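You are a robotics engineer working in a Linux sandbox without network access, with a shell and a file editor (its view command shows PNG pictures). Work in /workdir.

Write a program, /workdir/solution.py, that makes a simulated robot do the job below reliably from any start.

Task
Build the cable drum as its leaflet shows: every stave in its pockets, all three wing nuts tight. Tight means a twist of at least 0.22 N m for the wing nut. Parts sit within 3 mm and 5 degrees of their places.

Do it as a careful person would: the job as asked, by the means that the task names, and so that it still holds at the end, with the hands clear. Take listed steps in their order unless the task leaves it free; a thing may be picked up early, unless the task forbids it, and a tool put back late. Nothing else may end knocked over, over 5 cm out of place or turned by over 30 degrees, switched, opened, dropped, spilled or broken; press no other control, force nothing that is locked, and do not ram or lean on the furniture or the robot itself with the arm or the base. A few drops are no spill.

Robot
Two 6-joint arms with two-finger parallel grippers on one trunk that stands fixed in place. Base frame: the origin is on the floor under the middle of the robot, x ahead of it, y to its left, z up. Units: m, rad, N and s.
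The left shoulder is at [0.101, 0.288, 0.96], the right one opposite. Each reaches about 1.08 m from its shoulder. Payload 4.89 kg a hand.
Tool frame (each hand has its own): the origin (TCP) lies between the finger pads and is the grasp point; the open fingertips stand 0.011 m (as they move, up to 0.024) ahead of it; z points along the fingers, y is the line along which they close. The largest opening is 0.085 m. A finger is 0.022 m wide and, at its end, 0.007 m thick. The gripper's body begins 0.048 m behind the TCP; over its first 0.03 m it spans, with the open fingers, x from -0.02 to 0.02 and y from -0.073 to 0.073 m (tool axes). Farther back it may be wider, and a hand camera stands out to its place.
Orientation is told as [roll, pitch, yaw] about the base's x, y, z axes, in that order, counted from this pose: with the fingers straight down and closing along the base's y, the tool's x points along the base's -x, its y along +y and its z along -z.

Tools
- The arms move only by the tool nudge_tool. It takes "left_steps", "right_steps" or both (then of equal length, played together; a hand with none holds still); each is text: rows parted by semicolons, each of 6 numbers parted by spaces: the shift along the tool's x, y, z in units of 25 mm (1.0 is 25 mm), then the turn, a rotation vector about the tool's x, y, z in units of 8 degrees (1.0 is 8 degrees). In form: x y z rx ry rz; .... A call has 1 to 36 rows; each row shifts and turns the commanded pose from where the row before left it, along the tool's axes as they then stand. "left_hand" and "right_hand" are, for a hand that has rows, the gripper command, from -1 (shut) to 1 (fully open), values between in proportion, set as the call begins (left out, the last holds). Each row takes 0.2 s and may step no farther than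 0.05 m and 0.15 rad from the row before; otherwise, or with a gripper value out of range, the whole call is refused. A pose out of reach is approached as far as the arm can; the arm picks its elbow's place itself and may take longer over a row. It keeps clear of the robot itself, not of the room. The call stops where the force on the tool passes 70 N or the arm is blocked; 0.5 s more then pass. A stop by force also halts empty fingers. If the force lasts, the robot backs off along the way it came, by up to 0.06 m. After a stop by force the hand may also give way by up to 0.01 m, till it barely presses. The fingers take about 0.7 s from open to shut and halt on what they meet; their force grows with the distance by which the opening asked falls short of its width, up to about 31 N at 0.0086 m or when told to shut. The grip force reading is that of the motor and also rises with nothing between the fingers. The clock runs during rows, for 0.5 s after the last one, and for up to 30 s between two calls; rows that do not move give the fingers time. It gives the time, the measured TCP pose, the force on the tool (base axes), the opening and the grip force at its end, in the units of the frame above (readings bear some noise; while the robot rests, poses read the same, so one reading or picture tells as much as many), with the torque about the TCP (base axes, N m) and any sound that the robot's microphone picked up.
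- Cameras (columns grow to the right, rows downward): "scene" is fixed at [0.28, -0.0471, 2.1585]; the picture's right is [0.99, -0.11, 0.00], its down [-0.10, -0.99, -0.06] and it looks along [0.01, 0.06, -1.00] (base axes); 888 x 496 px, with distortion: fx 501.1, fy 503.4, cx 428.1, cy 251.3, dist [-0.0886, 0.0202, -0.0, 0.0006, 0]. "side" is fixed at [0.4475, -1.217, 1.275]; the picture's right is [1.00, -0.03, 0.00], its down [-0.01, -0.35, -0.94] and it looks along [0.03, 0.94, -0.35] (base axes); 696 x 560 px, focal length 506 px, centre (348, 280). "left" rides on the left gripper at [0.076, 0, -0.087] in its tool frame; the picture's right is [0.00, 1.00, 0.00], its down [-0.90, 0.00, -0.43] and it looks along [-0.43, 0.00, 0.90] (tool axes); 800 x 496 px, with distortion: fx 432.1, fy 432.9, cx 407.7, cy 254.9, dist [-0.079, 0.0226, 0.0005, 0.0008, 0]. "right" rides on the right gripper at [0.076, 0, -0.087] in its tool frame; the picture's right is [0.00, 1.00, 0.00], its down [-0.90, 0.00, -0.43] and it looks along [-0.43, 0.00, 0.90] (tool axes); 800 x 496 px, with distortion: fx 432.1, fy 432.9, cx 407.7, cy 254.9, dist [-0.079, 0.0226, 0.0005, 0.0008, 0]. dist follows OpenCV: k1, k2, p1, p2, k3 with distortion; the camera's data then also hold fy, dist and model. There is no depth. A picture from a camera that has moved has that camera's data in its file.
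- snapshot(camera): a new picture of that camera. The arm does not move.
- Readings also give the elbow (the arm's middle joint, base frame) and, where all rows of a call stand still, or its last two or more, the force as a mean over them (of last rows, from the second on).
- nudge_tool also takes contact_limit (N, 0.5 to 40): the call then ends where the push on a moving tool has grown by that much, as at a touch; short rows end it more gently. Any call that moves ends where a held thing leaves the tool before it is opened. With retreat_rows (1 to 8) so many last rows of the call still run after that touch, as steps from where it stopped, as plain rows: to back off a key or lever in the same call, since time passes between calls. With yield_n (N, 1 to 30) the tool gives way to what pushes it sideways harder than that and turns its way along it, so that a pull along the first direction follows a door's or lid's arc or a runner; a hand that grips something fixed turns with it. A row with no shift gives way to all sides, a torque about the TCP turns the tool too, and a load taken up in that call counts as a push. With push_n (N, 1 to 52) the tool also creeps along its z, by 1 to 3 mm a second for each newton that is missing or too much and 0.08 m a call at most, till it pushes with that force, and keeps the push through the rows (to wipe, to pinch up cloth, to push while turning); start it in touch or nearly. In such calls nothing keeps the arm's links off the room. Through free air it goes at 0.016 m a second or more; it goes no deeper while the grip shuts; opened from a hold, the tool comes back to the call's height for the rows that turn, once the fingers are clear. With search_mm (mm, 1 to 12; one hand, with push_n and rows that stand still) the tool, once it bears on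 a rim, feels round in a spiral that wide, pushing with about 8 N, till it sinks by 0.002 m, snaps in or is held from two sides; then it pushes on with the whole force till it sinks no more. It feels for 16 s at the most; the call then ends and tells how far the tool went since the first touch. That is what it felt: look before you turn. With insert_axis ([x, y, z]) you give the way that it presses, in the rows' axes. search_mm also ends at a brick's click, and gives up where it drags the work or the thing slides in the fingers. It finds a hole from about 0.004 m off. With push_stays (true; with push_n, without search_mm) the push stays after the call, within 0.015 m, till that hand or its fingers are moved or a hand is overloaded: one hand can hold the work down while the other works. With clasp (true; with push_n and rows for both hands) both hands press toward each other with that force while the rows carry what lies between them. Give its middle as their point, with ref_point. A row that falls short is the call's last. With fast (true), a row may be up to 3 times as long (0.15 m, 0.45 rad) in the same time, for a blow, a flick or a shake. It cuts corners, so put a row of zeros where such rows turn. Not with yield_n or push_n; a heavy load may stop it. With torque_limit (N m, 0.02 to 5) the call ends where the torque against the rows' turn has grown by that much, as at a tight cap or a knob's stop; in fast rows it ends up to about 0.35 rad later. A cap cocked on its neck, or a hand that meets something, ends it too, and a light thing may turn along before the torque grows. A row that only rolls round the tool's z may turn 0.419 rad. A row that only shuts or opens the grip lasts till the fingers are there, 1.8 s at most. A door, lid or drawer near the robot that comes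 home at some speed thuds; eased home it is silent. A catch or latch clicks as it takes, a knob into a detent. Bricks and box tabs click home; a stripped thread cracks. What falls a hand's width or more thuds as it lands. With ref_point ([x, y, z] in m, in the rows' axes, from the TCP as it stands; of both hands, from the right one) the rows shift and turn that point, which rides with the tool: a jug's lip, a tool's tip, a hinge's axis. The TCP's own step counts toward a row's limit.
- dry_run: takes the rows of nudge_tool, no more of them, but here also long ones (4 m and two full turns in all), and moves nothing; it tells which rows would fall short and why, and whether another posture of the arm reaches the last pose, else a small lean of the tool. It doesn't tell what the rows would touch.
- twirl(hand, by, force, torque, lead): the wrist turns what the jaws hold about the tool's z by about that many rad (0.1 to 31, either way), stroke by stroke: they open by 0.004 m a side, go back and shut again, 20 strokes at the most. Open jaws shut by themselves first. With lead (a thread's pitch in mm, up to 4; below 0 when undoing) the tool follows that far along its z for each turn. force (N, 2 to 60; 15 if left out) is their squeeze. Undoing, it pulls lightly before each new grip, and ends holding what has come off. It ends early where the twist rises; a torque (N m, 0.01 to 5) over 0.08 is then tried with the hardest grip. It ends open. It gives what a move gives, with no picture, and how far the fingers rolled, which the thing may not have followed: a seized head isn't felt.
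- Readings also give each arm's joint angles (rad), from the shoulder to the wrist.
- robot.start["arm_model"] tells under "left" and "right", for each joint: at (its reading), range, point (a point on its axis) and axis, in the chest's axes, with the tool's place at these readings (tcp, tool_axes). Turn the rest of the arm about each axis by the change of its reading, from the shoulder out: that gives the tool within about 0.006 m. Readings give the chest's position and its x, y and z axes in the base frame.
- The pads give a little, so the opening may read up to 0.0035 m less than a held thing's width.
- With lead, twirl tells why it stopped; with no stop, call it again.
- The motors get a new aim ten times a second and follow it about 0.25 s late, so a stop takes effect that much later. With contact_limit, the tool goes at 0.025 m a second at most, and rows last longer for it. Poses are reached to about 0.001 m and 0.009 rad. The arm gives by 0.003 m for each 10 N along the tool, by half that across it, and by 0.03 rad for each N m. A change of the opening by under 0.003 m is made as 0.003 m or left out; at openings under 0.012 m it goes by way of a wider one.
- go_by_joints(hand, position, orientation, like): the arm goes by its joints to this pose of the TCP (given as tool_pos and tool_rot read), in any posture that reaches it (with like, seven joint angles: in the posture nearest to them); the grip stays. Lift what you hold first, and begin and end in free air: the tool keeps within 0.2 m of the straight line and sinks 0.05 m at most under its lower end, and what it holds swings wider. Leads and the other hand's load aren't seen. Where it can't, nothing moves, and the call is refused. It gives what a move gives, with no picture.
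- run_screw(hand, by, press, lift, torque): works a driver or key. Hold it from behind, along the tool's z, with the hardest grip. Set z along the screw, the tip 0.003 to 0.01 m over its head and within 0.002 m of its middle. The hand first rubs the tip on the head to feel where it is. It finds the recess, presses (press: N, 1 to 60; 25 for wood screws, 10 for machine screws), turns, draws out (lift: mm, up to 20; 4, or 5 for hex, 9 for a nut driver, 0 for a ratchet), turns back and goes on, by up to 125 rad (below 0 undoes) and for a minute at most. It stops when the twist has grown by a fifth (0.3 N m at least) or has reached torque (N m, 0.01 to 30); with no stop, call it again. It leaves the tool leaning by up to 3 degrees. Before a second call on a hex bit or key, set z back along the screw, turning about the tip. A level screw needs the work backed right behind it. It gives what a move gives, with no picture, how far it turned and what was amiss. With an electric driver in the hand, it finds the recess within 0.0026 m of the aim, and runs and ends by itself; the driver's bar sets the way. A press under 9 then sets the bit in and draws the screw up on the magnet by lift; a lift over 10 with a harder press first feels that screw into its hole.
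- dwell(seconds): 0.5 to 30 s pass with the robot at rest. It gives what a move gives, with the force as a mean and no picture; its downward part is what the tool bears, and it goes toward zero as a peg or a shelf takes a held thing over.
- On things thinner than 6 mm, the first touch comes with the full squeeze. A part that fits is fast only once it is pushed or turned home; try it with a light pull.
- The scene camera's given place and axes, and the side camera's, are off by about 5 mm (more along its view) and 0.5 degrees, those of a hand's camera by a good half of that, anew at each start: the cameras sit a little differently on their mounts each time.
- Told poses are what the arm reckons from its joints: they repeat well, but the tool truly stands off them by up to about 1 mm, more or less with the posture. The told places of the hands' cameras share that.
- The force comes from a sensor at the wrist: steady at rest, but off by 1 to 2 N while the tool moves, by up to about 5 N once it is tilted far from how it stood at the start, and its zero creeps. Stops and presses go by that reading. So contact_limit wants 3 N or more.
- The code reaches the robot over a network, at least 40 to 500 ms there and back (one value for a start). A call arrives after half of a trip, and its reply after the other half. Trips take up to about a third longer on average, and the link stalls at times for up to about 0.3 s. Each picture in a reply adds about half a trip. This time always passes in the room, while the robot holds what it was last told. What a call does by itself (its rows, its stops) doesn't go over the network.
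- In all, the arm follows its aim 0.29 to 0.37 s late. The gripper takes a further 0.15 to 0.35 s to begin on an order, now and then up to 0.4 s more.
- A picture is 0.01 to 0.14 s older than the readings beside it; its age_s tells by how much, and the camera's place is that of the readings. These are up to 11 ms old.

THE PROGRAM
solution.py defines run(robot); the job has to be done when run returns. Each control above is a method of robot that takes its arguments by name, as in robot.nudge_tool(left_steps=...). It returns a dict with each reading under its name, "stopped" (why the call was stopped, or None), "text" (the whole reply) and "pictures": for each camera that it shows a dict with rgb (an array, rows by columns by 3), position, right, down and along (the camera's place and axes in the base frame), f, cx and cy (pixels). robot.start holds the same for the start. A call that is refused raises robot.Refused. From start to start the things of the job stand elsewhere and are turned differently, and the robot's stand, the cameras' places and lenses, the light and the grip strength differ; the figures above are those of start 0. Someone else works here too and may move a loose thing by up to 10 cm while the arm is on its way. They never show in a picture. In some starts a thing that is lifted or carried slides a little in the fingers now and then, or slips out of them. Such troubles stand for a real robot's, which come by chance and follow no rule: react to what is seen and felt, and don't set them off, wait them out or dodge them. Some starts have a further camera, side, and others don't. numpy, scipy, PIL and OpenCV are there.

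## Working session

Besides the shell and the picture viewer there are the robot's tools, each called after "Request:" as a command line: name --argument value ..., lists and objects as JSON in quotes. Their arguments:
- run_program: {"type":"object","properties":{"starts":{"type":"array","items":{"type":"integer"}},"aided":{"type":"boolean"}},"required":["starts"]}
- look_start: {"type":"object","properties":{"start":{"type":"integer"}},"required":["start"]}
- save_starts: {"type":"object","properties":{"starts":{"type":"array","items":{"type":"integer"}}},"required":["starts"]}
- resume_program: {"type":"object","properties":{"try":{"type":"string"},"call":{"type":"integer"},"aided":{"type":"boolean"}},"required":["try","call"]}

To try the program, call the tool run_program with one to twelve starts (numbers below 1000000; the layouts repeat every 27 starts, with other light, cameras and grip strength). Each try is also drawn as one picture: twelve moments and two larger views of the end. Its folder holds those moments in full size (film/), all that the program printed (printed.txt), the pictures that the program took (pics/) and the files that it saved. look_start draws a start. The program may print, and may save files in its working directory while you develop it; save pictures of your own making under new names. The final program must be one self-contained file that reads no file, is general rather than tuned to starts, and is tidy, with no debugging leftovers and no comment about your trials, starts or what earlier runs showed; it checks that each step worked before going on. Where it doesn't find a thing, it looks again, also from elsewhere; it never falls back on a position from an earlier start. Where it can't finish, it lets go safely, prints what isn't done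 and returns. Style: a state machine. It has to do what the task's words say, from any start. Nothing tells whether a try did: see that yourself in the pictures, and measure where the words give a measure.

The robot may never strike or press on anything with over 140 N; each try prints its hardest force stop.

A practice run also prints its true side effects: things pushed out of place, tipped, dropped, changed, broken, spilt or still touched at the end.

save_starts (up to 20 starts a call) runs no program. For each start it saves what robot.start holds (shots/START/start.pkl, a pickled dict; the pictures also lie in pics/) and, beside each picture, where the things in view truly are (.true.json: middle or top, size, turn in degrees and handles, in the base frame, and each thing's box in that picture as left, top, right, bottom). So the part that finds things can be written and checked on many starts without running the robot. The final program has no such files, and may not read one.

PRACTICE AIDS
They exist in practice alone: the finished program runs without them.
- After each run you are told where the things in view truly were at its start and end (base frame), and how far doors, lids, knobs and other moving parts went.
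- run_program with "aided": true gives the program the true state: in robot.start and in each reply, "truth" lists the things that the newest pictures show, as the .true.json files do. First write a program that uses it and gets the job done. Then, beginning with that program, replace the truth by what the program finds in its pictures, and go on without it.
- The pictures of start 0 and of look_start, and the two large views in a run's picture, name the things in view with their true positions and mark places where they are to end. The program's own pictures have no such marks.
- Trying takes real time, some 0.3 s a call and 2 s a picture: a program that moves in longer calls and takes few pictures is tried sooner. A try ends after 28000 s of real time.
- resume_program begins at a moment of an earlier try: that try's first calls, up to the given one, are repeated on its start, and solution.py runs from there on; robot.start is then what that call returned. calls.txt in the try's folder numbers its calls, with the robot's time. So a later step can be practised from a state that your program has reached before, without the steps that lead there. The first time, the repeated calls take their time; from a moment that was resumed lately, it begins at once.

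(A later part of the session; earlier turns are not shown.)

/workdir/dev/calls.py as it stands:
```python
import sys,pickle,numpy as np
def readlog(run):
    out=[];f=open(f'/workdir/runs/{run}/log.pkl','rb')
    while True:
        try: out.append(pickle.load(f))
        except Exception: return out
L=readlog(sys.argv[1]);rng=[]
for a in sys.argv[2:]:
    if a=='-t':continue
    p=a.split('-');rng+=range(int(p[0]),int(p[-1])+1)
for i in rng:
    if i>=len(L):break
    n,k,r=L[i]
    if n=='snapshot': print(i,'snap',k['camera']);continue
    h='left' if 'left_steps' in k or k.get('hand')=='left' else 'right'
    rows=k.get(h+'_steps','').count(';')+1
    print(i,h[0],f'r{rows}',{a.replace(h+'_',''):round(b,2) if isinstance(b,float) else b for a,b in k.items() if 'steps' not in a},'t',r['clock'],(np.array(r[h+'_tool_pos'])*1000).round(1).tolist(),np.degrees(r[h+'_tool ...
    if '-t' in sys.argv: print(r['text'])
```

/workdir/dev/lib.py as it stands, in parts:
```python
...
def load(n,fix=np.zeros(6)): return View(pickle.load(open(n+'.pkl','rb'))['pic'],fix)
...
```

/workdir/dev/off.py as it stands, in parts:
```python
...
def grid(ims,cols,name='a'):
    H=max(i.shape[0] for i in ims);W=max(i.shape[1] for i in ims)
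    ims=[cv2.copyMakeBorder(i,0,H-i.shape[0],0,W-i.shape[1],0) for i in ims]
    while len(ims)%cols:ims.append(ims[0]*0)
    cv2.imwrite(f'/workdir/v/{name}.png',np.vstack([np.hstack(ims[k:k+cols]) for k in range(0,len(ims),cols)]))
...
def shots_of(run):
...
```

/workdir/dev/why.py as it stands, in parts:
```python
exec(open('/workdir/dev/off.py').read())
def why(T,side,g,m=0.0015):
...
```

Request:
run_program --starts '[111,110,104,108,112,113,114,115]' --aided true

```text
start 111: the program ran to its end; ended at 5084 s after 1550 calls; force stops 0; side effects: none; picture: runs/021_start111/film.png
truly, at the start (base frame, m): bolted drum flange middle [0.858, -0.061, 0.806], turned 96.0 degrees; bushed drum flange middle [0.81, -0.355, 0.783], turned -90.0 degrees; drum stave middle [0.82, 0.163, 0.796], turned -90.0 degrees; drum stave middle [0.82, 0.235, 0.796], turned -90.0 degrees; drum stave middle [0.82, 0.307, 0.796], turned -90.0 degrees; drum stave middle [0.875, 0.163, 0.796], turned -90.0 degrees; drum stave middle [0.875, 0.235, 0.796], turned -90.0 degrees; drum stave middle [0.875, 0.307, 0.796], turned -90.0 degrees; drum stave middle [0.93, 0.163, 0.796], turned -90.0 degrees; drum stave middle [0.93, 0.235, 0.796], turned -90.0 degrees; drum stave middle [0.93, 0.307, 0.796], turned -90.0 degrees; thick washer middle [0.638, 0.218, 0.744], turned 69.0 degrees; thick washer middle [0.646, -0.13, 0.744], turned -47.0 degrees; thick washer middle [0.993, 0.174, 0.744], turned 69.0 degrees; wing nut middle [0.722, 0.107, 0.748], turned -172.0 degrees; wing nut middle [0.867, 0.117, 0.748], turned -9.0 degrees
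truly, at the end (base frame, m): bolted drum flange middle [0.745, -0.004, 0.806], turned 81.0 degrees; bushed drum flange middle [0.745, -0.004, 0.854], turned -39.0 degrees; drum stave middle [0.747, -0.079, 0.797], turned -179.0 degrees; drum stave middle [0.81, 0.035, 0.797], turned -59.0 degrees; drum stave middle [0.679, 0.032, 0.797], turned -119.0 degrees; drum stave middle [0.795, -0.06, 0.797], turned -139.0 degrees; drum stave middle [0.769, 0.067, 0.797], turned -19.0 degrees; drum stave middle [0.672, -0.019, 0.797], turned -79.0 degrees; drum stave middle [0.819, -0.016, 0.797], turned -98.0 degrees; drum stave middle [0.718, 0.066, 0.797], turned 21.0 degrees; drum stave middle [0.698, -0.062, 0.797], turned 141.0 degrees; thick washer middle [0.695, 0.004, 0.858], turned -89.0 degrees; thick washer middle [0.777, 0.034, 0.858], turned 19.0 degrees; thick washer middle [0.763, -0.051, 0.858], turned 180.0 degrees; wing nut middle [0.776, 0.035, 0.872], turned -158.0 degrees; wing nut middle [0.696, 0.004, 0.872], turned -157.0 degrees
[265] PICK: the washer has slipped
[443] START_NUT: the nut has slipped
[491] CHOOSE: no nut is in sight and in reach
[537] CHOOSE: no nut is in sight and in reach
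[583] CHOOSE: no nut is in sight and in reach
[629] CHOOSE: no nut is in sight and in reach
[675] CHOOSE: no nut is in sight and in reach
[721] CHOOSE: no nut is in sight and in reach
[767] CHOOSE: no nut is in sight and in reach
[813] CHOOSE: no nut is in sight and in reach
[859] CHOOSE: no nut is in sight and in reach
[905] CHOOSE: no nut is in sight and in reach
[951] CHOOSE: no nut is in sight and in reach
[997] CHOOSE: no nut is in sight and in reach
[1043] CHOOSE: no nut is in sight and in reach
[1089] CHOOSE: no nut is in sight and in reach
[1135] CHOOSE: no nut is in sight and in reach
[1181] CHOOSE: no nut is in sight and in reach
[1227] CHOOSE: no nut is in sight and in reach
[1273] CHOOSE: no nut is in sight and in reach
[1319] CHOOSE: no nut is in sight and in reach
[1365] CHOOSE: no nut is in sight and in reach
[1411] CHOOSE: no nut is in sight and in reach
[1457] CHOOSE: no nut is in sight and in reach
[1503] CHOOSE: no nut is in sight and in reach
[1549] CHOOSE: no nut is in sight and in reach
[1550] Not done: 0 staves, 0 top flange, 0 washers and 1 nuts are not in place; 3 nuts are not tight.
t 5083.2 real 7750

start 110: the program ran to its end; ended at 1182 s after 543 calls; force stops 0; side effects: none; picture: runs/021_start110/film.png
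truly, at the start (base frame, m): bolted drum flange middle [0.792, -0.055, 0.806], turned 74.0 degrees; bushed drum flange middle [0.81, -0.355, 0.783], turned -90.0 degrees; drum stave middle [0.82, 0.163, 0.796], turned -90.0 degrees; drum stave middle [0.82, 0.235, 0.796], turned -90.0 degrees; drum stave middle [0.82, 0.307, 0.796], turned -90.0 degrees; drum stave middle [0.875, 0.163, 0.796], turned -90.0 degrees; drum stave middle [0.875, 0.235, 0.796], turned -90.0 degrees; drum stave middle [0.875, 0.307, 0.796], turned -90.0 degrees; drum stave middle [0.93, 0.163, 0.796], turned -90.0 degrees; drum stave middle [0.93, 0.235, 0.796], turned -90.0 degrees; drum stave middle [0.93, 0.307, 0.796], turned -90.0 degrees; thick washer middle [0.712, 0.193, 0.744], turned 62.0 degrees; thick washer middle [1.066, 0.317, 0.744], turned -16.0 degrees; thick washer middle [0.723, 0.31, 0.744], turned 83.0 degrees; wing nut middle [0.701, 0.373, 0.748], turned -25.0 degrees; wing nut middle [0.617, 0.301, 0.748], turned -180.0 degrees
truly, at the end (base frame, m): bolted drum flange middle [0.745, -0.002, 0.806], turned 62.0 degrees; bushed drum flange middle [0.746, -0.002, 0.854], turned -58.0 degrees; drum stave middle [0.723, -0.074, 0.797], turned 162.0 degrees; drum stave middle [0.819, 0.013, 0.797], turned -77.0 degrees; drum stave middle [0.695, 0.053, 0.797], turned -138.0 degrees; drum stave middle [0.773, -0.072, 0.797], turned -158.0 degrees; drum stave middle [0.791, 0.057, 0.797], turned -38.0 degrees; drum stave middle [0.671, 0.008, 0.797], turned -98.0 degrees; drum stave middle [0.812, -0.038, 0.797], turned -118.0 degrees; drum stave middle [0.742, 0.073, 0.797], turned 2.0 degrees; drum stave middle [0.682, -0.043, 0.797], turned -58.0 degrees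; thick washer middle [0.788, 0.025, 0.858], turned 143.0 degrees; thick washer middle [0.748, -0.052, 0.858], turned 69.0 degrees; thick washer middle [0.701, 0.021, 0.858], turned -160.0 degrees; wing nut middle [0.701, 0.021, 0.872], turned -28.0 degrees; wing nut middle [0.788, 0.024, 0.872], turned -42.0 degrees
[52] SET_STAVE: the stave has slipped
[543] The drum is built.
t 1181.8 real 1904

start 104: the program ran to its end; ended at 1578 s after 757 calls; force stops 0; side effects: none; picture: runs/021_start104/film.png
truly, at the start (base frame, m): bolted drum flange middle [0.777, -0.063, 0.806], turned -1.0 degrees; bushed drum flange middle [0.81, -0.355, 0.783], turned -90.0 degrees; drum stave middle [0.82, 0.163, 0.796], turned -90.0 degrees; drum stave middle [0.82, 0.235, 0.796], turned -90.0 degrees; drum stave middle [0.82, 0.307, 0.796], turned -90.0 degrees; drum stave middle [0.875, 0.163, 0.796], turned -90.0 degrees; drum stave middle [0.875, 0.235, 0.796], turned -90.0 degrees; drum stave middle [0.875, 0.307, 0.796], turned -90.0 degrees; drum stave middle [0.93, 0.163, 0.796], turned -90.0 degrees; drum stave middle [0.93, 0.235, 0.796], turned -90.0 degrees; drum stave middle [0.93, 0.307, 0.796], turned -90.0 degrees; thick washer middle [0.944, 0.036, 0.744], turned 62.0 degrees; thick washer middle [1.021, 0.003, 0.744], turned -161.0 degrees; thick washer middle [0.767, 0.103, 0.744], turned -58.0 degrees; wing nut middle [0.657, 0.216, 0.748], turned -145.0 degrees; wing nut middle [0.691, 0.329, 0.748], turned -107.0 degrees
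truly, at the end (base frame, m): bolted drum flange middle [0.753, 0.0, 0.806], turned 12.0 degrees; bushed drum flange middle [0.753, 0.0, 0.854], turned -108.0 degrees; drum stave middle [0.769, -0.074, 0.797], turned -168.0 degrees; drum stave middle [0.809, 0.05, 0.797], turned -48.0 degrees; drum stave middle [0.682, 0.023, 0.797], turned -108.0 degrees; drum stave middle [0.813, -0.047, 0.797], turned -128.0 degrees; drum stave middle [0.764, 0.074, 0.797], turned -8.0 degrees; drum stave middle [0.684, -0.029, 0.797], turned -67.0 degrees; drum stave middle [0.828, 0.003, 0.797], turned -87.0 degrees; drum stave middle [0.713, 0.063, 0.797], turned -148.0 degrees; drum stave middle [0.718, -0.066, 0.797], turned 152.0 degrees; thick washer middle [0.743, 0.049, 0.858], turned -177.0 degrees; thick washer middle [0.983, -0.071, 0.753], turned -123.0 degrees; thick washer middle [0.801, -0.016, 0.858], turned 134.0 degrees; wing nut middle [0.657, 0.216, 0.748], turned -145.0 degrees; wing nut middle [0.691, 0.329, 0.748], turned -107.0 degrees
[42] STAGE: the washer has slipped
[66] PICK: the fingers met something on their way down
[95] PICK: the fingers met something on their way down
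[118] PICK: the fingers met something on their way down
[142] STAGE: the washer has slipped
[347] CHOOSE: no washer is in sight and in reach
[366] CHOOSE: no washer is in sight and in reach
[382] CHOOSE: no washer is in sight and in reach
[400] CHOOSE: no washer is in sight and in reach
[416] CHOOSE: no washer is in sight and in reach
[434] CHOOSE: no washer is in sight and in reach
[450] CHOOSE: no washer is in sight and in reach
[468] CHOOSE: no washer is in sight and in reach
[484] CHOOSE: no washer is in sight and in reach
[502] CHOOSE: no washer is in sight and in reach
[518] CHOOSE: no washer is in sight and in reach
[536] CHOOSE: no washer is in sight and in reach
[552] CHOOSE: no washer is in sight and in reach
[570] CHOOSE: no washer is in sight and in reach
[586] CHOOSE: no washer is in sight and in reach
[604] CHOOSE: no washer is in sight and in reach
[620] CHOOSE: no washer is in sight and in reach
[638] CHOOSE: no washer is in sight and in reach
[654] CHOOSE: no washer is in sight and in reach
[672] CHOOSE: no washer is in sight and in reach
[688] CHOOSE: no washer is in sight and in reach
[706] CHOOSE: no washer is in sight and in reach
[722] CHOOSE: no washer is in sight and in reach
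[740] CHOOSE: no washer is in sight and in reach
[756] CHOOSE: no washer is in sight and in reach
[757] Not done: 0 staves, 0 top flange, 1 washers and 3 nuts are not in place; 3 nuts are not tight.
t 1578.2 real 2386

start 108: the program ran to its end; ended at 1081 s after 507 calls; force stops 0; side effects: none; picture: runs/021_start108/film.png
truly, at the start (base frame, m): bolted drum flange middle [0.794, -0.058, 0.806], turned 12.0 degrees; bushed drum flange middle [0.81, -0.355, 0.783], turned -90.0 degrees; drum stave middle [0.82, 0.163, 0.796], turned -90.0 degrees; drum stave middle [0.82, 0.235, 0.796], turned -90.0 degrees; drum stave middle [0.82, 0.307, 0.796], turned -90.0 degrees; drum stave middle [0.875, 0.163, 0.796], turned -90.0 degrees; drum stave middle [0.875, 0.235, 0.796], turned -90.0 degrees; drum stave middle [0.875, 0.307, 0.796], turned -90.0 degrees; drum stave middle [0.93, 0.163, 0.796], turned -90.0 degrees; drum stave middle [0.93, 0.235, 0.796], turned -90.0 degrees; drum stave middle [0.93, 0.307, 0.796], turned -90.0 degrees; thick washer middle [0.706, 0.179, 0.744], turned -144.0 degrees; thick washer middle [0.762, 0.193, 0.744], turned 95.0 degrees; thick washer middle [1.008, 0.323, 0.744], turned -87.0 degrees; wing nut middle [0.756, 0.272, 0.748], turned -17.0 degrees; wing nut middle [0.708, 0.351, 0.748], turned -126.0 degrees
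truly, at the end (base frame, m): bolted drum flange middle [0.751, -0.003, 0.806], turned 30.0 degrees; bushed drum flange middle [0.751, -0.003, 0.854], turned -90.0 degrees; drum stave middle [0.738, -0.076, 0.797], turned 170.0 degrees; drum stave middle [0.821, 0.023, 0.797], turned -70.0 degrees; drum stave middle [0.693, 0.046, 0.797], turned -130.0 degrees; drum stave middle [0.788, -0.067, 0.797], turned -150.0 degrees; drum stave middle [0.788, 0.062, 0.797], turned -30.0 degrees; drum stave middle [0.675, -0.003, 0.797], turned -90.0 degrees; drum stave middle [0.821, -0.029, 0.797], turned -110.0 degrees; drum stave middle [0.737, 0.072, 0.797], turned 10.0 degrees; drum stave middle [0.694, -0.051, 0.797], turned -50.0 degrees; thick washer middle [0.726, -0.046, 0.858], turned 64.0 degrees; thick washer middle [0.726, 0.041, 0.858], turned -55.0 degrees; thick washer middle [0.801, -0.002, 0.858], turned -82.0 degrees; wing nut middle [0.726, 0.041, 0.872], turned -24.0 degrees; wing nut middle [0.726, -0.046, 0.872], turned -29.0 degrees
[507] The drum is built.
t 1081.3 real 1782

start 112: the program ran to its end; ended at 1040 s after 501 calls; force stops 0; side effects: none; picture: runs/021_start112/film.png
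truly, at the start (base frame, m): bolted drum flange middle [0.845, -0.031, 0.806], turned -104.0 degrees; bushed drum flange middle [0.81, -0.355, 0.783], turned -90.0 degrees; drum stave middle [0.82, 0.163, 0.796], turned -90.0 degrees; drum stave middle [0.82, 0.235, 0.796], turned -90.0 degrees; drum stave middle [0.82, 0.307, 0.796], turned -90.0 degrees; drum stave middle [0.875, 0.163, 0.796], turned -90.0 degrees; drum stave middle [0.875, 0.235, 0.796], turned -90.0 degrees; drum stave middle [0.875, 0.307, 0.796], turned -90.0 degrees; drum stave middle [0.93, 0.163, 0.796], turned -90.0 degrees; drum stave middle [0.93, 0.235, 0.796], turned -90.0 degrees; drum stave middle [0.93, 0.307, 0.796], turned -90.0 degrees; thick washer middle [0.728, 0.194, 0.744], turned 110.0 degrees; thick washer middle [0.639, -0.08, 0.744], turned 151.0 degrees; thick washer middle [0.676, 0.259, 0.744], turned -166.0 degrees; wing nut middle [0.807, 0.426, 0.748], turned 37.0 degrees; wing nut middle [0.635, 0.315, 0.748], turned -168.0 degrees
truly, at the end (base frame, m): bolted drum flange middle [0.75, 0.002, 0.806], turned -73.0 degrees; bushed drum flange middle [0.75, 0.002, 0.854], turned -73.0 degrees; drum stave middle [0.76, -0.072, 0.797], turned 7.0 degrees; drum stave middle [0.81, 0.047, 0.797], turned -53.0 degrees; drum stave middle [0.681, 0.031, 0.797], turned -113.0 degrees; drum stave middle [0.805, -0.049, 0.797], turned -133.0 degrees; drum stave middle [0.767, 0.075, 0.797], turned -13.0 degrees; drum stave middle [0.679, -0.02, 0.797], turned -73.0 degrees; drum stave middle [0.825, -0.002, 0.797], turned -93.0 degrees; drum stave middle [0.716, 0.069, 0.797], turned 27.0 degrees; drum stave middle [0.71, -0.061, 0.797], turned 147.0 degrees;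 thick washer middle [0.798, 0.016, 0.858], turned -141.0 degrees; thick washer middle [0.713, 0.036, 0.858], turned -166.0 degrees; thick washer middle [0.739, -0.046, 0.858], turned 87.0 degrees; wing nut middle [0.739, -0.047, 0.872], turned -38.0 degrees; wing nut middle [0.713, 0.036, 0.872], turned -36.0 degrees
[247] PICK: the washer is not where it was
[501] The drum is built.
t 1040.0 real 1760

start 113: the program ran to its end; ended at 2182 s after 853 calls; force stops 0; side effects: none; picture: runs/021_start113/film.png
truly, at the start (base frame, m): bolted drum flange middle [0.784, -0.068, 0.806], turned -84.0 degrees; bushed drum flange middle [0.81, -0.355, 0.783], turned -90.0 degrees; drum stave middle [0.82, 0.163, 0.796], turned -90.0 degrees; drum stave middle [0.82, 0.235, 0.796], turned -90.0 degrees; drum stave middle [0.82, 0.307, 0.796], turned -90.0 degrees; drum stave middle [0.875, 0.163, 0.796], turned -90.0 degrees; drum stave middle [0.875, 0.235, 0.796], turned -90.0 degrees; drum stave middle [0.875, 0.307, 0.796], turned -90.0 degrees; drum stave middle [0.93, 0.163, 0.796], turned -90.0 degrees; drum stave middle [0.93, 0.235, 0.796], turned -90.0 degrees; drum stave middle [0.93, 0.307, 0.796], turned -90.0 degrees; thick washer middle [0.746, 0.225, 0.744], turned 52.0 degrees; thick washer middle [0.763, 0.37, 0.744], turned 114.0 degrees; thick washer middle [1.049, 0.148, 0.744], turned -80.0 degrees; wing nut middle [0.791, 0.107, 0.748], turned -166.0 degrees; wing nut middle [0.671, 0.203, 0.748], turned 59.0 degrees
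truly, at the end (base frame, m): bolted drum flange middle [0.747, -0.006, 0.806], turned -85.0 degrees; bushed drum flange middle [0.747, -0.006, 0.854], turned -85.0 degrees; drum stave middle [0.74, -0.081, 0.797], turned 175.0 degrees; drum stave middle [0.816, 0.025, 0.797], turned -65.0 degrees; drum stave middle [0.686, 0.037, 0.797], turned -125.0 degrees; drum stave middle [0.789, -0.068, 0.797], turned -145.0 degrees; drum stave middle [0.779, 0.062, 0.797], turned -25.0 degrees; drum stave middle [0.672, -0.012, 0.797], turned -85.0 degrees; drum stave middle [0.82, -0.026, 0.797], turned -105.0 degrees; drum stave middle [0.729, 0.066, 0.797], turned 15.0 degrees; drum stave middle [0.694, -0.059, 0.797], turned -45.0 degrees; thick washer middle [0.798, -0.002, 0.858], turned 87.0 degrees; thick washer middle [0.719, 0.034, 0.858], turned -151.0 degrees; thick washer middle [0.726, -0.051, 0.858], turned 43.0 degrees; wing nut middle [0.782, 0.127, 0.747], turned -178.0 degrees; wing nut middle [0.797, -0.002, 0.872], turned 41.0 degrees
[24] PICK: the nut has slipped
[409] CHOOSE: no nut is in sight and in reach
[427] CHOOSE: no nut is in sight and in reach
[443] CHOOSE: no nut is in sight and in reach
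[461] CHOOSE: no nut is in sight and in reach
[477] CHOOSE: no nut is in sight and in reach
[495] CHOOSE: no nut is in sight and in reach
[511] CHOOSE: no nut is in sight and in reach
[529] CHOOSE: no nut is in sight and in reach
[545] CHOOSE: no nut is in sight and in reach
[563] CHOOSE: no nut is in sight and in reach
[579] CHOOSE: no nut is in sight and in reach
[597] CHOOSE: no nut is in sight and in reach
[613] CHOOSE: no nut is in sight and in reach
[631] CHOOSE: no nut is in sight and in reach
[647] CHOOSE: no nut is in sight and in reach
[681] CHOOSE: no nut is in sight and in reach
[697] CHOOSE: no nut is in sight and in reach
[715] CHOOSE: no nut is in sight and in reach
[731] CHOOSE: no nut is in sight and in reach
[749] CHOOSE: no nut is in sight and in reach
[765] CHOOSE: no nut is in sight and in reach
[785] PICK: the nut is not where it was
[802] CHOOSE: no nut is in sight and in reach
[836] CHOOSE: no nut is in sight and in reach
[852] CHOOSE: no nut is in sight and in reach
[853] Not done: 0 staves, 0 top flange, 0 washers and 1 nuts are not in place; 3 nuts are not tight.
t 2181.6 real 3404

start 114: the program ran to its end; ended at 1155 s after 555 calls; force stops 0; side effects: none; picture: runs/021_start114/film.png
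truly, at the start (base frame, m): bolted drum flange middle [0.882, -0.052, 0.806], turned 179.0 degrees; bushed drum flange middle [0.81, -0.355, 0.783], turned -90.0 degrees; drum stave middle [0.82, 0.163, 0.796], turned -90.0 degrees; drum stave middle [0.82, 0.235, 0.796], turned -90.0 degrees; drum stave middle [0.82, 0.307, 0.796], turned -90.0 degrees; drum stave middle [0.875, 0.163, 0.796], turned -90.0 degrees; drum stave middle [0.875, 0.235, 0.796], turned -90.0 degrees; drum stave middle [0.875, 0.307, 0.796], turned -90.0 degrees; drum stave middle [0.93, 0.163, 0.796], turned -90.0 degrees; drum stave middle [0.93, 0.235, 0.796], turned -90.0 degrees; drum stave middle [0.93, 0.307, 0.796], turned -90.0 degrees; thick washer middle [0.679, 0.022, 0.744], turned 145.0 degrees; thick washer middle [0.689, 0.124, 0.744], turned 180.0 degrees; thick washer middle [0.678, 0.178, 0.744], turned -105.0 degrees; wing nut middle [0.751, 0.119, 0.748], turned -64.0 degrees; wing nut middle [0.695, -0.057, 0.748], turned 164.0 degrees
truly, at the end (base frame, m): bolted drum flange middle [0.747, -0.001, 0.806], turned -167.0 degrees; bushed drum flange middle [0.747, -0.001, 0.854], turned -47.0 degrees; drum stave middle [0.738, -0.075, 0.797], turned 173.0 degrees; drum stave middle [0.816, 0.029, 0.797], turned -67.0 degrees; drum stave middle [0.687, 0.044, 0.797], turned -127.0 degrees; drum stave middle [0.788, -0.063, 0.797], turned -147.0 degrees; drum stave middle [0.781, 0.066, 0.797], turned -27.0 degrees; drum stave middle [0.672, -0.005, 0.797], turned -87.0 degrees; drum stave middle [0.819, -0.022, 0.797], turned -107.0 degrees; drum stave middle [0.73, 0.073, 0.797], turned 13.0 degrees; drum stave middle [0.692, -0.052, 0.797], turned -46.0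 degrees; thick washer middle [0.699, 0.014, 0.858], turned 122.0 degrees; thick washer middle [0.759, -0.049, 0.858], turned -85.0 degrees; thick washer middle [0.783, 0.034, 0.858], turned -2.0 degrees; wing nut middle [0.699, 0.014, 0.872], turned 153.0 degrees; wing nut middle [0.783, 0.034, 0.872], turned -156.0 degrees
[56] STAGE: the washer has slipped
[444] START_NUT: the nut sits askew in the fingers
[555] The drum is built.
t 1154.7 real 1862

start 115: the program ran to its end; ended at 1158 s after 532 calls; force stops 0; side effects: none; picture: runs/021_start115/film.png
truly, at the start (base frame, m): bolted drum flange middle [0.831, -0.072, 0.806], turned -85.0 degrees; bushed drum flange middle [0.81, -0.355, 0.783], turned -90.0 degrees; drum stave middle [0.82, 0.163, 0.796], turned -90.0 degrees; drum stave middle [0.82, 0.235, 0.796], turned -90.0 degrees; drum stave middle [0.82, 0.307, 0.796], turned -90.0 degrees; drum stave middle [0.875, 0.163, 0.796], turned -90.0 degrees; drum stave middle [0.875, 0.235, 0.796], turned -90.0 degrees; drum stave middle [0.875, 0.307, 0.796], turned -90.0 degrees; drum stave middle [0.93, 0.163, 0.796], turned -90.0 degrees; drum stave middle [0.93, 0.235, 0.796], turned -90.0 degrees; drum stave middle [0.93, 0.307, 0.796], turned -90.0 degrees; thick washer middle [1.089, 0.265, 0.744], turned 110.0 degrees; thick washer middle [0.706, 0.348, 0.744], turned -156.0 degrees; thick washer middle [0.682, 0.256, 0.744], turned 19.0 degrees; wing nut middle [0.617, 0.201, 0.748], turned -31.0 degrees; wing nut middle [0.731, 0.175, 0.748], turned -45.0 degrees
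truly, at the end (base frame, m): bolted drum flange middle [0.746, -0.007, 0.806], turned -74.0 degrees; bushed drum flange middle [0.746, -0.007, 0.854], turned -74.0 degrees; drum stave middle [0.755, -0.082, 0.797], turned -174.0 degrees; drum stave middle [0.807, 0.037, 0.797], turned -54.0 degrees; drum stave middle [0.677, 0.023, 0.797], turned -114.0 degrees; drum stave middle [0.8, -0.059, 0.797], turned -134.0 degrees; drum stave middle [0.764, 0.065, 0.797], turned -14.0 degrees; drum stave middle [0.674, -0.028, 0.797], turned -74.0 degrees; drum stave middle [0.821, -0.013, 0.797], turned -94.0 degrees; drum stave middle [0.713, 0.06, 0.797], turned 26.0 degrees; drum stave middle [0.704, -0.07, 0.797], turned 146.0 degrees; thick washer middle [0.735, -0.056, 0.858], turned -152.0 degrees; thick washer middle [0.71, 0.028, 0.858], turned -51.0 degrees; thick washer middle [0.795, 0.007, 0.858], turned 65.0 degrees; wing nut middle [0.735, -0.056, 0.872], turned 142.0 degrees; wing nut middle [0.794, 0.007, 0.872], turned 155.0 degrees
[407] PICK: the nut is not where it was
[532] The drum is built.
t 1157.5 real 1860
```

```bash
cd /workdir; grep -v "^  " runs/021_start111/debug.txt | awk -F'[][]' '$2>415 && $2<500' | cut -c1-230; python3 dev/calls.py 021_start111 436-446 | cut -c1-220; grep -A8 "UPDATE" runs/021_start111/debug.txt | tail -12 | cut -c1-160; python3 - <<'E'
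import pickle
f=open('runs/021_start111/log.pkl','rb');i=0;seen=set()
while True:
    try:n,k,r=pickle.load(f)
    except: break
    if 430<i<540:
        for t in r.get('truth') or []:
            if 'nut' in t['name']:
                key=(t['name'],tuple(round(c,3) for c in t['centre']))
                if key not in seen: seen.add(key);print(i,key)
    i+=1
E
```

```text
[422] PICK t 1071.3 real 1604 left nut [759.7 261.8 748. ] [ 90.   -0.  -15.2] grasp [755.2 245.1 766.4] [180.  -15.   74.8] 0.038 goal [738.8 260.  743.7] [30.  0. 90.]
[427] STAGE t 1085.2 real 1619
[435] PICK t 1100.3 real 1643 left nut [737.7 260.1 739.4] [ 0.   0.  90.7] grasp [737.7 260.1 767.3] [ 180.     0.  -179.3] 0.038
[442] START_NUT t 1117.4 real 1662
!! [443] START_NUT: the nut has slipped
[443] RECOVER t 1120.5 real 1666
[445] SURVEY t 1124.9 real 1671
!! [491] CHOOSE: no nut is in sight and in reach
[491] RECOVER t 1265.2 real 1909
[491] SURVEY t 1265.2 real 1909
436 l r15 {'hand': 0.18} t 1105.5 [738.2, 260.4, 812.6] [-0.3, -0.2, 0.5] F [-0.4, -0.5, 0.1] T [0.05, -0.07, 0.01] w 0.0505 0.1  
437 snap left
438 l r11 {'contact_limit': 6} t 1109.9 [736.9, 260.4, 767.3] [0.0, 0.3, 1.0] F [0.1, -0.5, -0.1] T [0.09, 0.02, 0.03] w 0.0505 0.0  
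439 l r2 {} t 1111.4 [737.7, 259.5, 767.6] [0.1, -0.5, 0.5] F [0.0, -0.4, 0.2] T [0.05, -0.01, 0.03] w 0.0505 0.1  
440 l r2 {} t 1112.9 [736.4, 260.3, 767.2] [0.0, 0.3, 0.5] F [0.0, -0.6, -0.4] T [0.08, 0.0, -0.01] w 0.0505 0.0  
441 l r1 {'hand': -1.0} t 1115.3 [736.4, 260.2, 767.4] [0.0, 0.2, 0.5] F [0.1, -0.5, 0.2] T [0.08, 0.01, -0.01] w 0.0376 39.9  
442 l r5 {} t 1117.4 [736.2, 260.0, 812.2] [0.0, 0.3, 0.5] F [-0.4, -0.9, -1.1] T [0.12, -0.07, -0.01] w 0.0376 39.7  
443 l r24 {} t 1120.5 [746.9, 144.4, 936.5] [0.3, -0.1, 49.4] F [-0.1, -0.1, -0.3] T [0.01, -0.01, 0.02] w 0.0 29.6 stopped in row 11 (left hand): the held thing left the tool; the commanded pose is now the measured one 
444 l r1 {'hand': -0.81} t 1122.8 [746.8, 144.4, 936.3] [0.2, 0.0, 49.4] F [-0.5, -0.5, 0.1] T [0.06, -0.04, 0.02] w 0.008 0.0  
445 l r5 {} t 1124.9 [746.8, 144.6, 981.4] [0.2, 0.0, 49.4] F [0.2, -0.8, -0.5] T [0.11, 0.03, -0.01] w 0.008 0.1  
446 l r12 {} t 1128.5 [480.4, 418.9, 1060.1] [0.2, 0.1, -0.1] F [0.0, -1.0, -0.1] T [0.13, -0.02, 0.01] w 0.008 0.0  
     [1549] track fit_nut d [ 2. -2.  0.] ang 0.3 sup 0.71 5
     [1549] track fit_nut d [-0.6 -1.5  0. ] ang 0.5 sup 0.17 1
--
     [1549] UPDATE 20 z 739.4 
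        base [744.8  -4.7 754.4] [ 0.   0.  51.1] 
        cover [744.8  -4.7 853.4] [ 0.   0.  51.1] 
        rack [874.9 234.8 739.4] [ 0.  0. 90.] 
        staves 0 {0, 1, 2, 3, 4, 5, 6, 7, 8} True {0, 1, 2} {0, 1} {0, 1} set()
!! [1549] CHOOSE: no nut is in sight and in reach
[1549] LEAVE t 5058.6 real 7729
[1550] REPORT t 5083.2 real 7750
!! [1550] Not done: 0 staves, 0 top flange, 0 washers and 1 nuts are not in place; 3 nuts are not tight.
431 ('wing nut', (0.776, 0.035, 0.872))
431 ('wing nut', (0.696, 0.004, 0.872))
```

View /workdir/runs/021_start111/film.png

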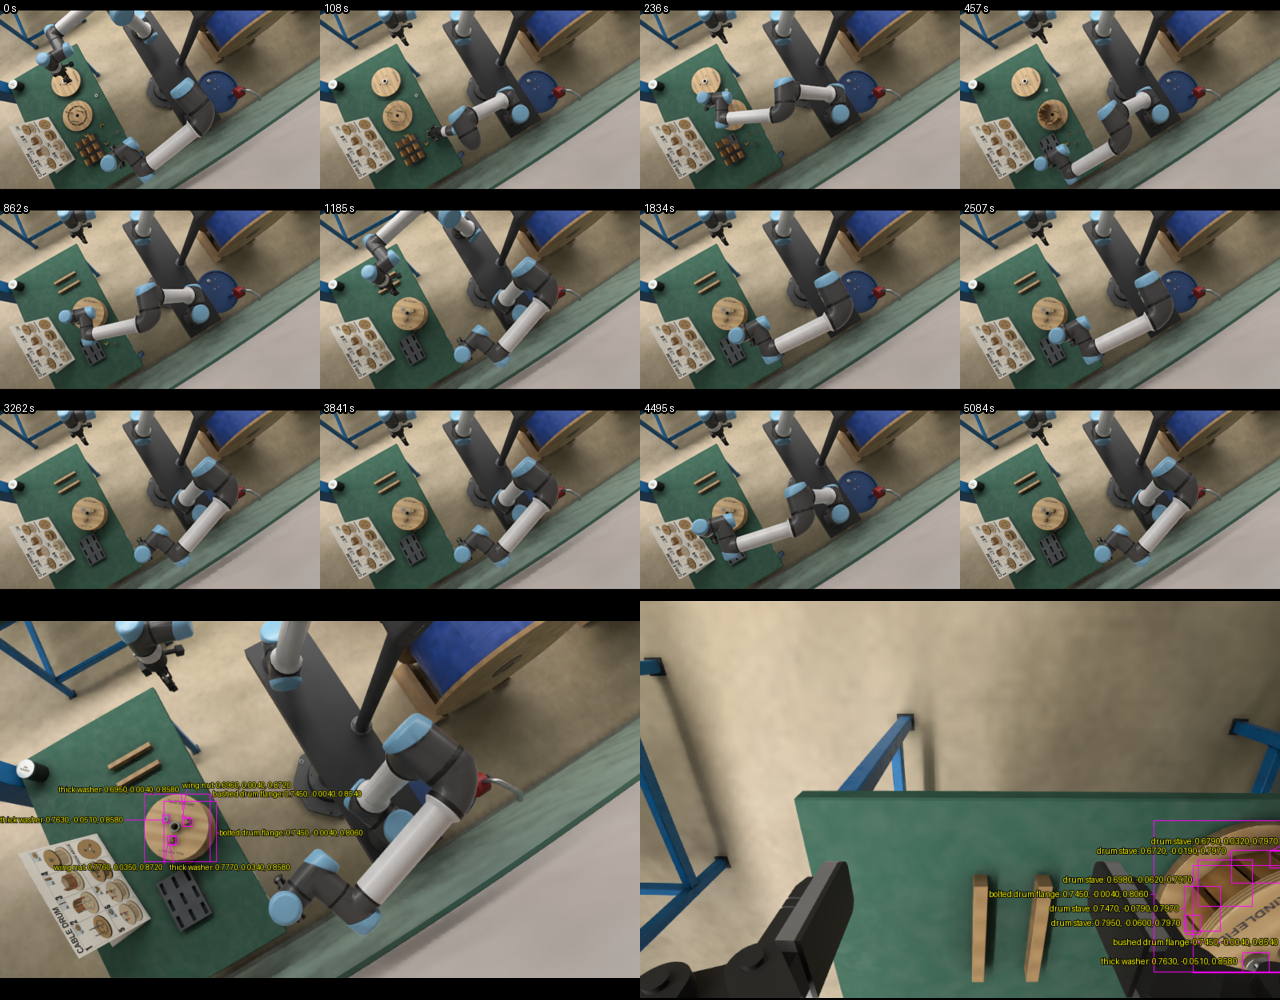

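```bash
cd /workdir; cat > /tmp/m.py <<'E'
import sys
exec(open('/workdir/dev/off.py').read())
run,a,b=sys.argv[1],int(sys.argv[2]),int(sys.argv[3]);sc=float(sys.argv[4]);cols=int(sys.argv[5])
S=[s for s in shots_of(run) if a<=s['call']<=b]
ims=[]
for s in S:
    im=cv2.resize(cv2.imread(s['file']),None,fx=sc,fy=sc,interpolation=cv2.INTER_AREA);cv2.putText(im,f"{s['call']} {s['side']} {(s['tool'].p*1000).round()}",(3,14),0,0.45,(0,255,255),1);ims.append(im)
grid(ims,cols)
E
python3 /tmp/m.py 021_start111 445 491 0.47 4
```

```text
(no output)
```

View /workdir/v/a.png

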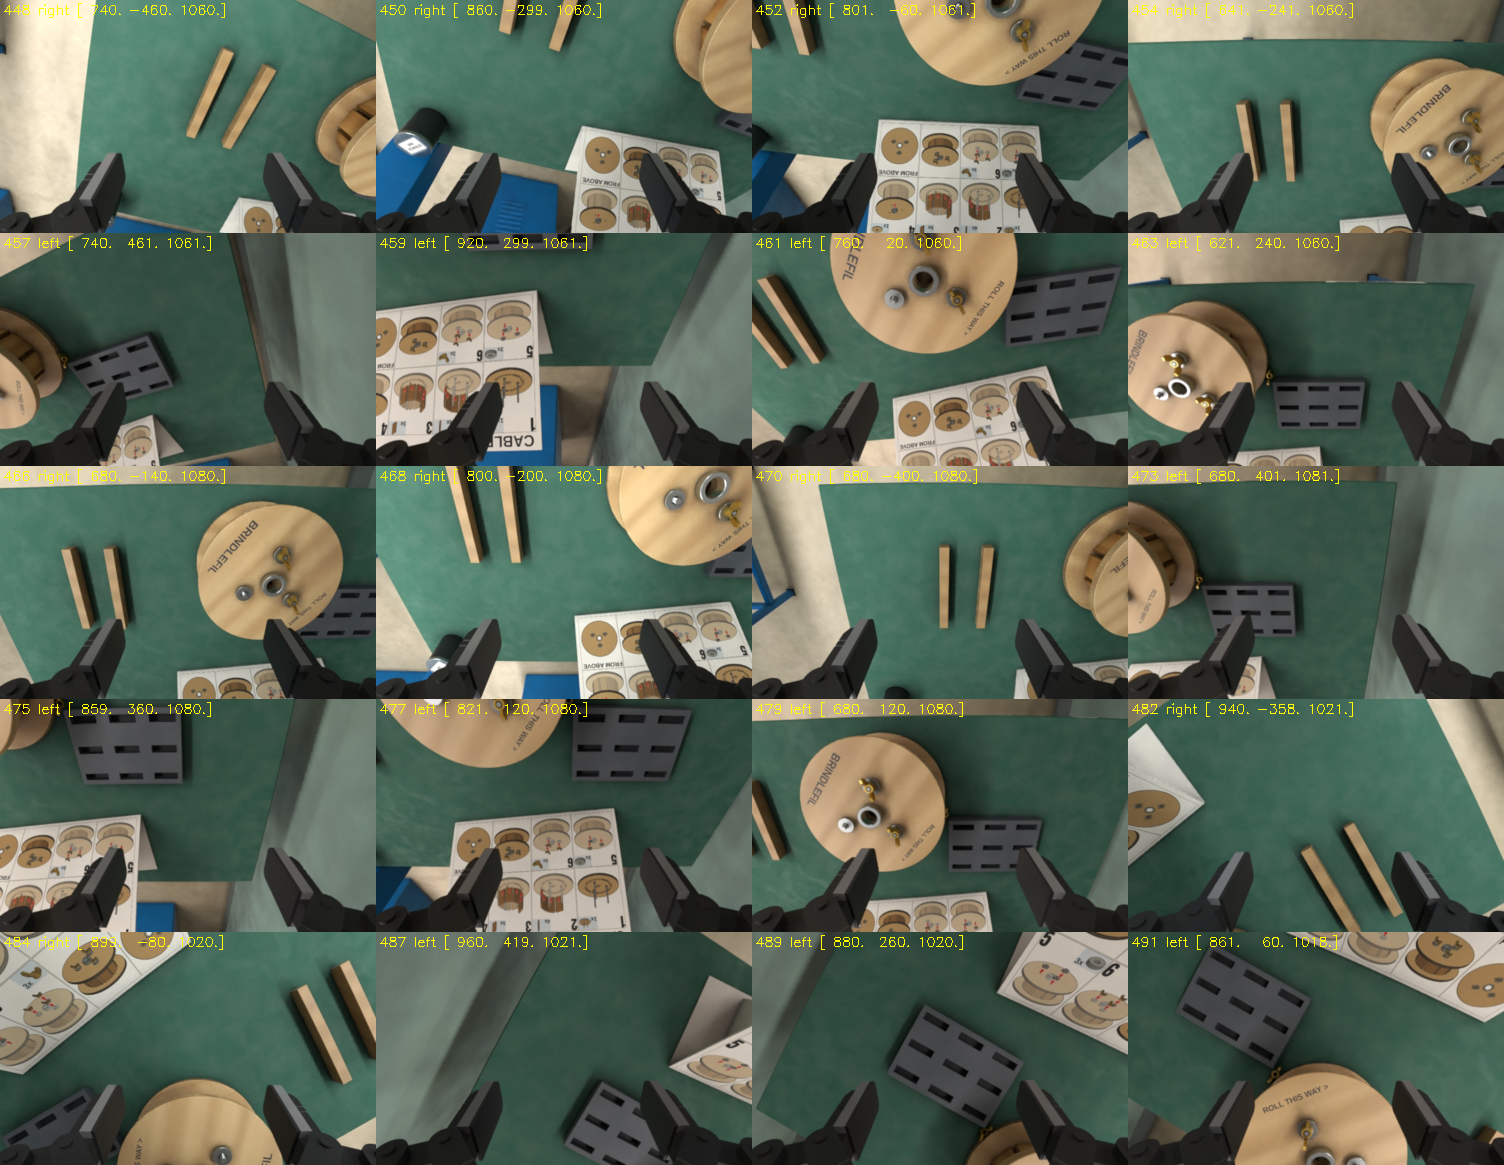

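```bash
cd /workdir; for s in 113:0:60 104:15:170; do IFS=: read r a b <<<$s; echo == $r; grep -v "^  " runs/021_start$r/debug.txt | awk -F'[][]' -v a=$a -v b=$b '$2>=a && $2<b' | grep -v "RECOVER t\|SURVEY t" | cut -c1-200; done; python3 dev/calls.py 021_start113 21-25 | cut -c1-230;  python3 dev/calls.py 021_start104 39-42 64-66 139-142 | cut -c1-230; python3 dev/calls.py 021_start114 52-56| cut -c1-230; grep -A7 "UPDATE" runs/021_start113/debug.txt | grep "UPDATE\|nut" | head -14
```

```text
== 113
[19] PICK t 45.6 real 92 left nut [792.1  97.8 747.3] [  90.     0.  -166.2] grasp [762.8 120.7 763.6] [180.  -55.  -44.1] 0.0096 goal [701.4 260.6 747.3] [  90.    0. -135.]
!! [24] PICK: the nut has slipped
[44] MOVE_BASE t 106.8 real 193
[53] PICK t 139.8 real 228 left stave [817.4 162.7 794.7] [ 0.   0.  89.9] grasp [817.4 162.7 844.7] [180.    0.   89.9] 0.012
[59] SET_STAVE t 156.8 real 252
== 104
[18] PICK t 34.9 real 72 left washer [767.7 103.7 739.7] [0. 0. 0.] grasp [767.7 100.6 767.1] [180. -15.  90.] 0.028 goal [724.  210.  739.7] [  0.   0. 180.]
[25] STAGE t 56.3 real 100
[33] PICK t 71.0 real 124 left washer [944.9  36.1 739.7] [0. 0. 0.] grasp [943.4  38.8 767.1] [180. -15. -60.] 0.028 goal [702.  268.  739.7] [ 0.   0.  22.5]
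[38] STAGE t 81.1 real 139
!! [42] STAGE: the washer has slipped
[62] PICK t 119.7 real 217 right washer [1021.2    3.7  739.7] [0. 0. 0.] grasp [1012.5   -1.3  765.7] [180. -45.  30.] 0.028 goal [ 690.  -226.   739.7] [0. 0. 0.]
!! [66] PICK: the fingers met something on their way down
[83] MOVE_BASE t 161.5 real 283
[92] PICK t 188.2 real 309 right washer [1019.2    3.   739.7] [0. 0. 0.] grasp [1009.2    3.   765.7] [180. -45.   0.] 0.028 goal [ 698.  -214.   739.7] [  0.    0.  -22.5]
!! [95] PICK: the fingers met something on their way down
[114] PICK t 226.4 real 366 right washer [1019.3    2.4  739.7] [0. 0. 0.] grasp [1009.3    2.4  765.7] [180. -45.   0.] 0.028 goal [ 688.  -222.   739.7] [  0.    0.  -22.5]
!! [118] PICK: the fingers met something on their way down
[135] PICK t 278.1 real 425 right washer [1021.2    3.9  739.7] [0. 0. 0.] grasp [1012.6   -1.1  765.7] [180. -45.  30.] 0.028 goal [ 700.  -214.   739.7] [  0.   0. -45.]
[141] STAGE t 304.4 real 446
!! [142] STAGE: the washer has slipped
[161] PICK t 335.0 real 497 left stave [818.9 162.3 795.7] [ 0.   0.  90.1] grasp [818.9 162.3 845.7] [180.    0.   90.1] 0.012
[166] SET_STAVE t 353.8 real 520
21 snap left
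22 l r11 {'contact_limit': 6} t 64.4 [763.7, 119.7, 763.9] [-0.3, 55.0, 136.3] F [-0.9, -0.8, -0.9] T [-0.03, -0.06, 0.09] w 0.0172 0.0  
23 l r1 {'hand': -1.0} t 66.2 [763.7, 119.7, 763.8] [-0.3, 55.0, 136.3] F [-1.0, -0.7, -0.7] T [-0.01, -0.04, 0.09] w 0.0097 26.8  
24 l r5 {} t 67.9 [763.6, 119.6, 809.0] [-0.3, 55.0, 136.3] F [-1.8, -0.9, -1.9] T [-0.07, -0.22, 0.11] w 0.0 20.3 stopped in row 5 (left hand): the held thing left the tool; the commanded pose is now the measured one 
25 l r1 {'hand': -0.81} t 69.5 [763.8, 119.7, 809.3] [-0.3, 55.0, 136.3] F [-1.2, -1.1, -1.6] T [-0.02, -0.16, 0.1] w 0.0079 0.0  
39 l r17 {} t 85.2 [699.0, 268.6, 812.1] [-0.1, 15.4, 142.6] F [-0.4, 0.6, 0.1] T [-0.06, -0.03, 0.01] w 0.0272 35.1  
40 snap left
41 l r3 {} t 86.7 [700.1, 270.4, 782.4] [0.1, 14.9, 142.6] F [-0.7, 0.5, -0.5] T [-0.07, -0.09, 0.02] w 0.0272 34.5  
42 l r9 {'contact_limit': 5} t 88.2 [699.3, 270.8, 774.3] [0.1, 14.8, 142.6] F [-0.4, 0.6, -0.1] T [-0.07, -0.05, 0.0] w 0.0 27.8 stopped in row 5 (left hand): the held thing left the tool; the commanded pose is now the measured o
64 r r25 {'hand': -0.06} t 135.4 [1011.6, 0.3, 812.2] [-0.2, 45.1, -149.9] F [-0.3, 0.6, -0.9] T [-0.01, -0.08, -0.03] w 0.04 0.2  
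65 snap right
66 r r11 {'contact_limit': 6} t 137.8 [1016.1, -0.3, 800.6] [0.5, 46.5, -149.4] F [-1.0, -0.8, -1.4] T [0.13, -0.18, 0.04] w 0.04 0.0 stopped in row 9 (right hand): the arm was blocked (forearm on something outside); the commanded
139 r r11 {'contact_limit': 6} t 301.5 [1012.3, -1.9, 766.0] [0.1, 45.1, -149.8] F [-0.3, 0.3, -0.5] T [-0.01, -0.04, -0.01] w 0.0404 0.0  
140 r r1 {'hand': -1.0} t 302.8 [1012.3, -2.0, 766.1] [0.1, 45.1, -149.8] F [0.0, -0.1, -0.4] T [0.0, -0.05, -0.01] w 0.026 35.0  
141 r r5 {} t 304.4 [1012.0, -2.0, 811.0] [0.1, 45.1, -149.8] F [0.0, -0.1, -1.6] T [0.07, -0.06, 0.04] w 0.026 35.3  
142 r r36 {} t 308.5 [920.6, -62.9, 936.9] [42.3, -8.9, -62.8] F [-0.7, 0.0, -0.8] T [0.03, -0.11, 0.02] w 0.0 25.7 stopped in row 16 (right hand): the held thing left the tool; the commanded pose is now the measured one 
52 snap left
53 l r10 {'contact_limit': 6} t 122.7 [679.8, 21.0, 765.3] [-0.3, 0.0, -90.1] F [-0.1, -0.1, 0.8] T [0.01, -0.02, -0.01] w 0.0403 0.1  
54 l r1 {'hand': -1.0} t 124.0 [679.0, 21.4, 765.4] [-0.3, 0.0, -89.6] F [-0.1, 0.1, 0.4] T [-0.01, -0.01, 0.0] w 0.0276 23.7  
55 l r5 {} t 125.7 [678.9, 21.2, 810.3] [-0.3, 0.0, -89.6] F [-0.4, -0.7, -0.1] T [0.07, -0.07, -0.01] w 0.0276 24.4  
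56 l r7 {} t 127.2 [714.4, 133.2, 810.4] [0.1, -0.2, -61.7] F [-0.7, -0.6, 0.8] T [0.08, -0.11, -0.01] w 0.0 17.1 stopped in row 4 (left hand): the held thing left the tool; the commanded pose is now the measured one 
     [16] UPDATE 7 z 738.7 
        nut [670.4 203.8 747.3] [90.   0.  59.9] 
        nut [707.5 331.2 747.3] [ 90.    0.  117.8] 
        nut [790.6 107.5 747.3] [  90.     0.  -166.2] 
     [19] UPDATE 7 z 738.7 
        nut [670.4 203.8 747.3] [90.   0.  59.9] 
        nut [789.6 108.  747.3] [  90.     0.  -166.2] 
        nut [707.5 331.2 747.3] [ 90.    0.  117.7] 
     [44] UPDATE 8 z 738.7 
        nut [780.7 119.4 745.8] [ 119.     0.  -165.5] 
        nut [706.7 330.3 747.3] [ 90.    0.  118.3] 
     [217] UPDATE 7 z 738.7 
        nut [781.3 126.9 745.8] [ 119.     0.  -177.2] 
        nut [670.4 203.6 747.3] [90.   0.  59.8] 
```

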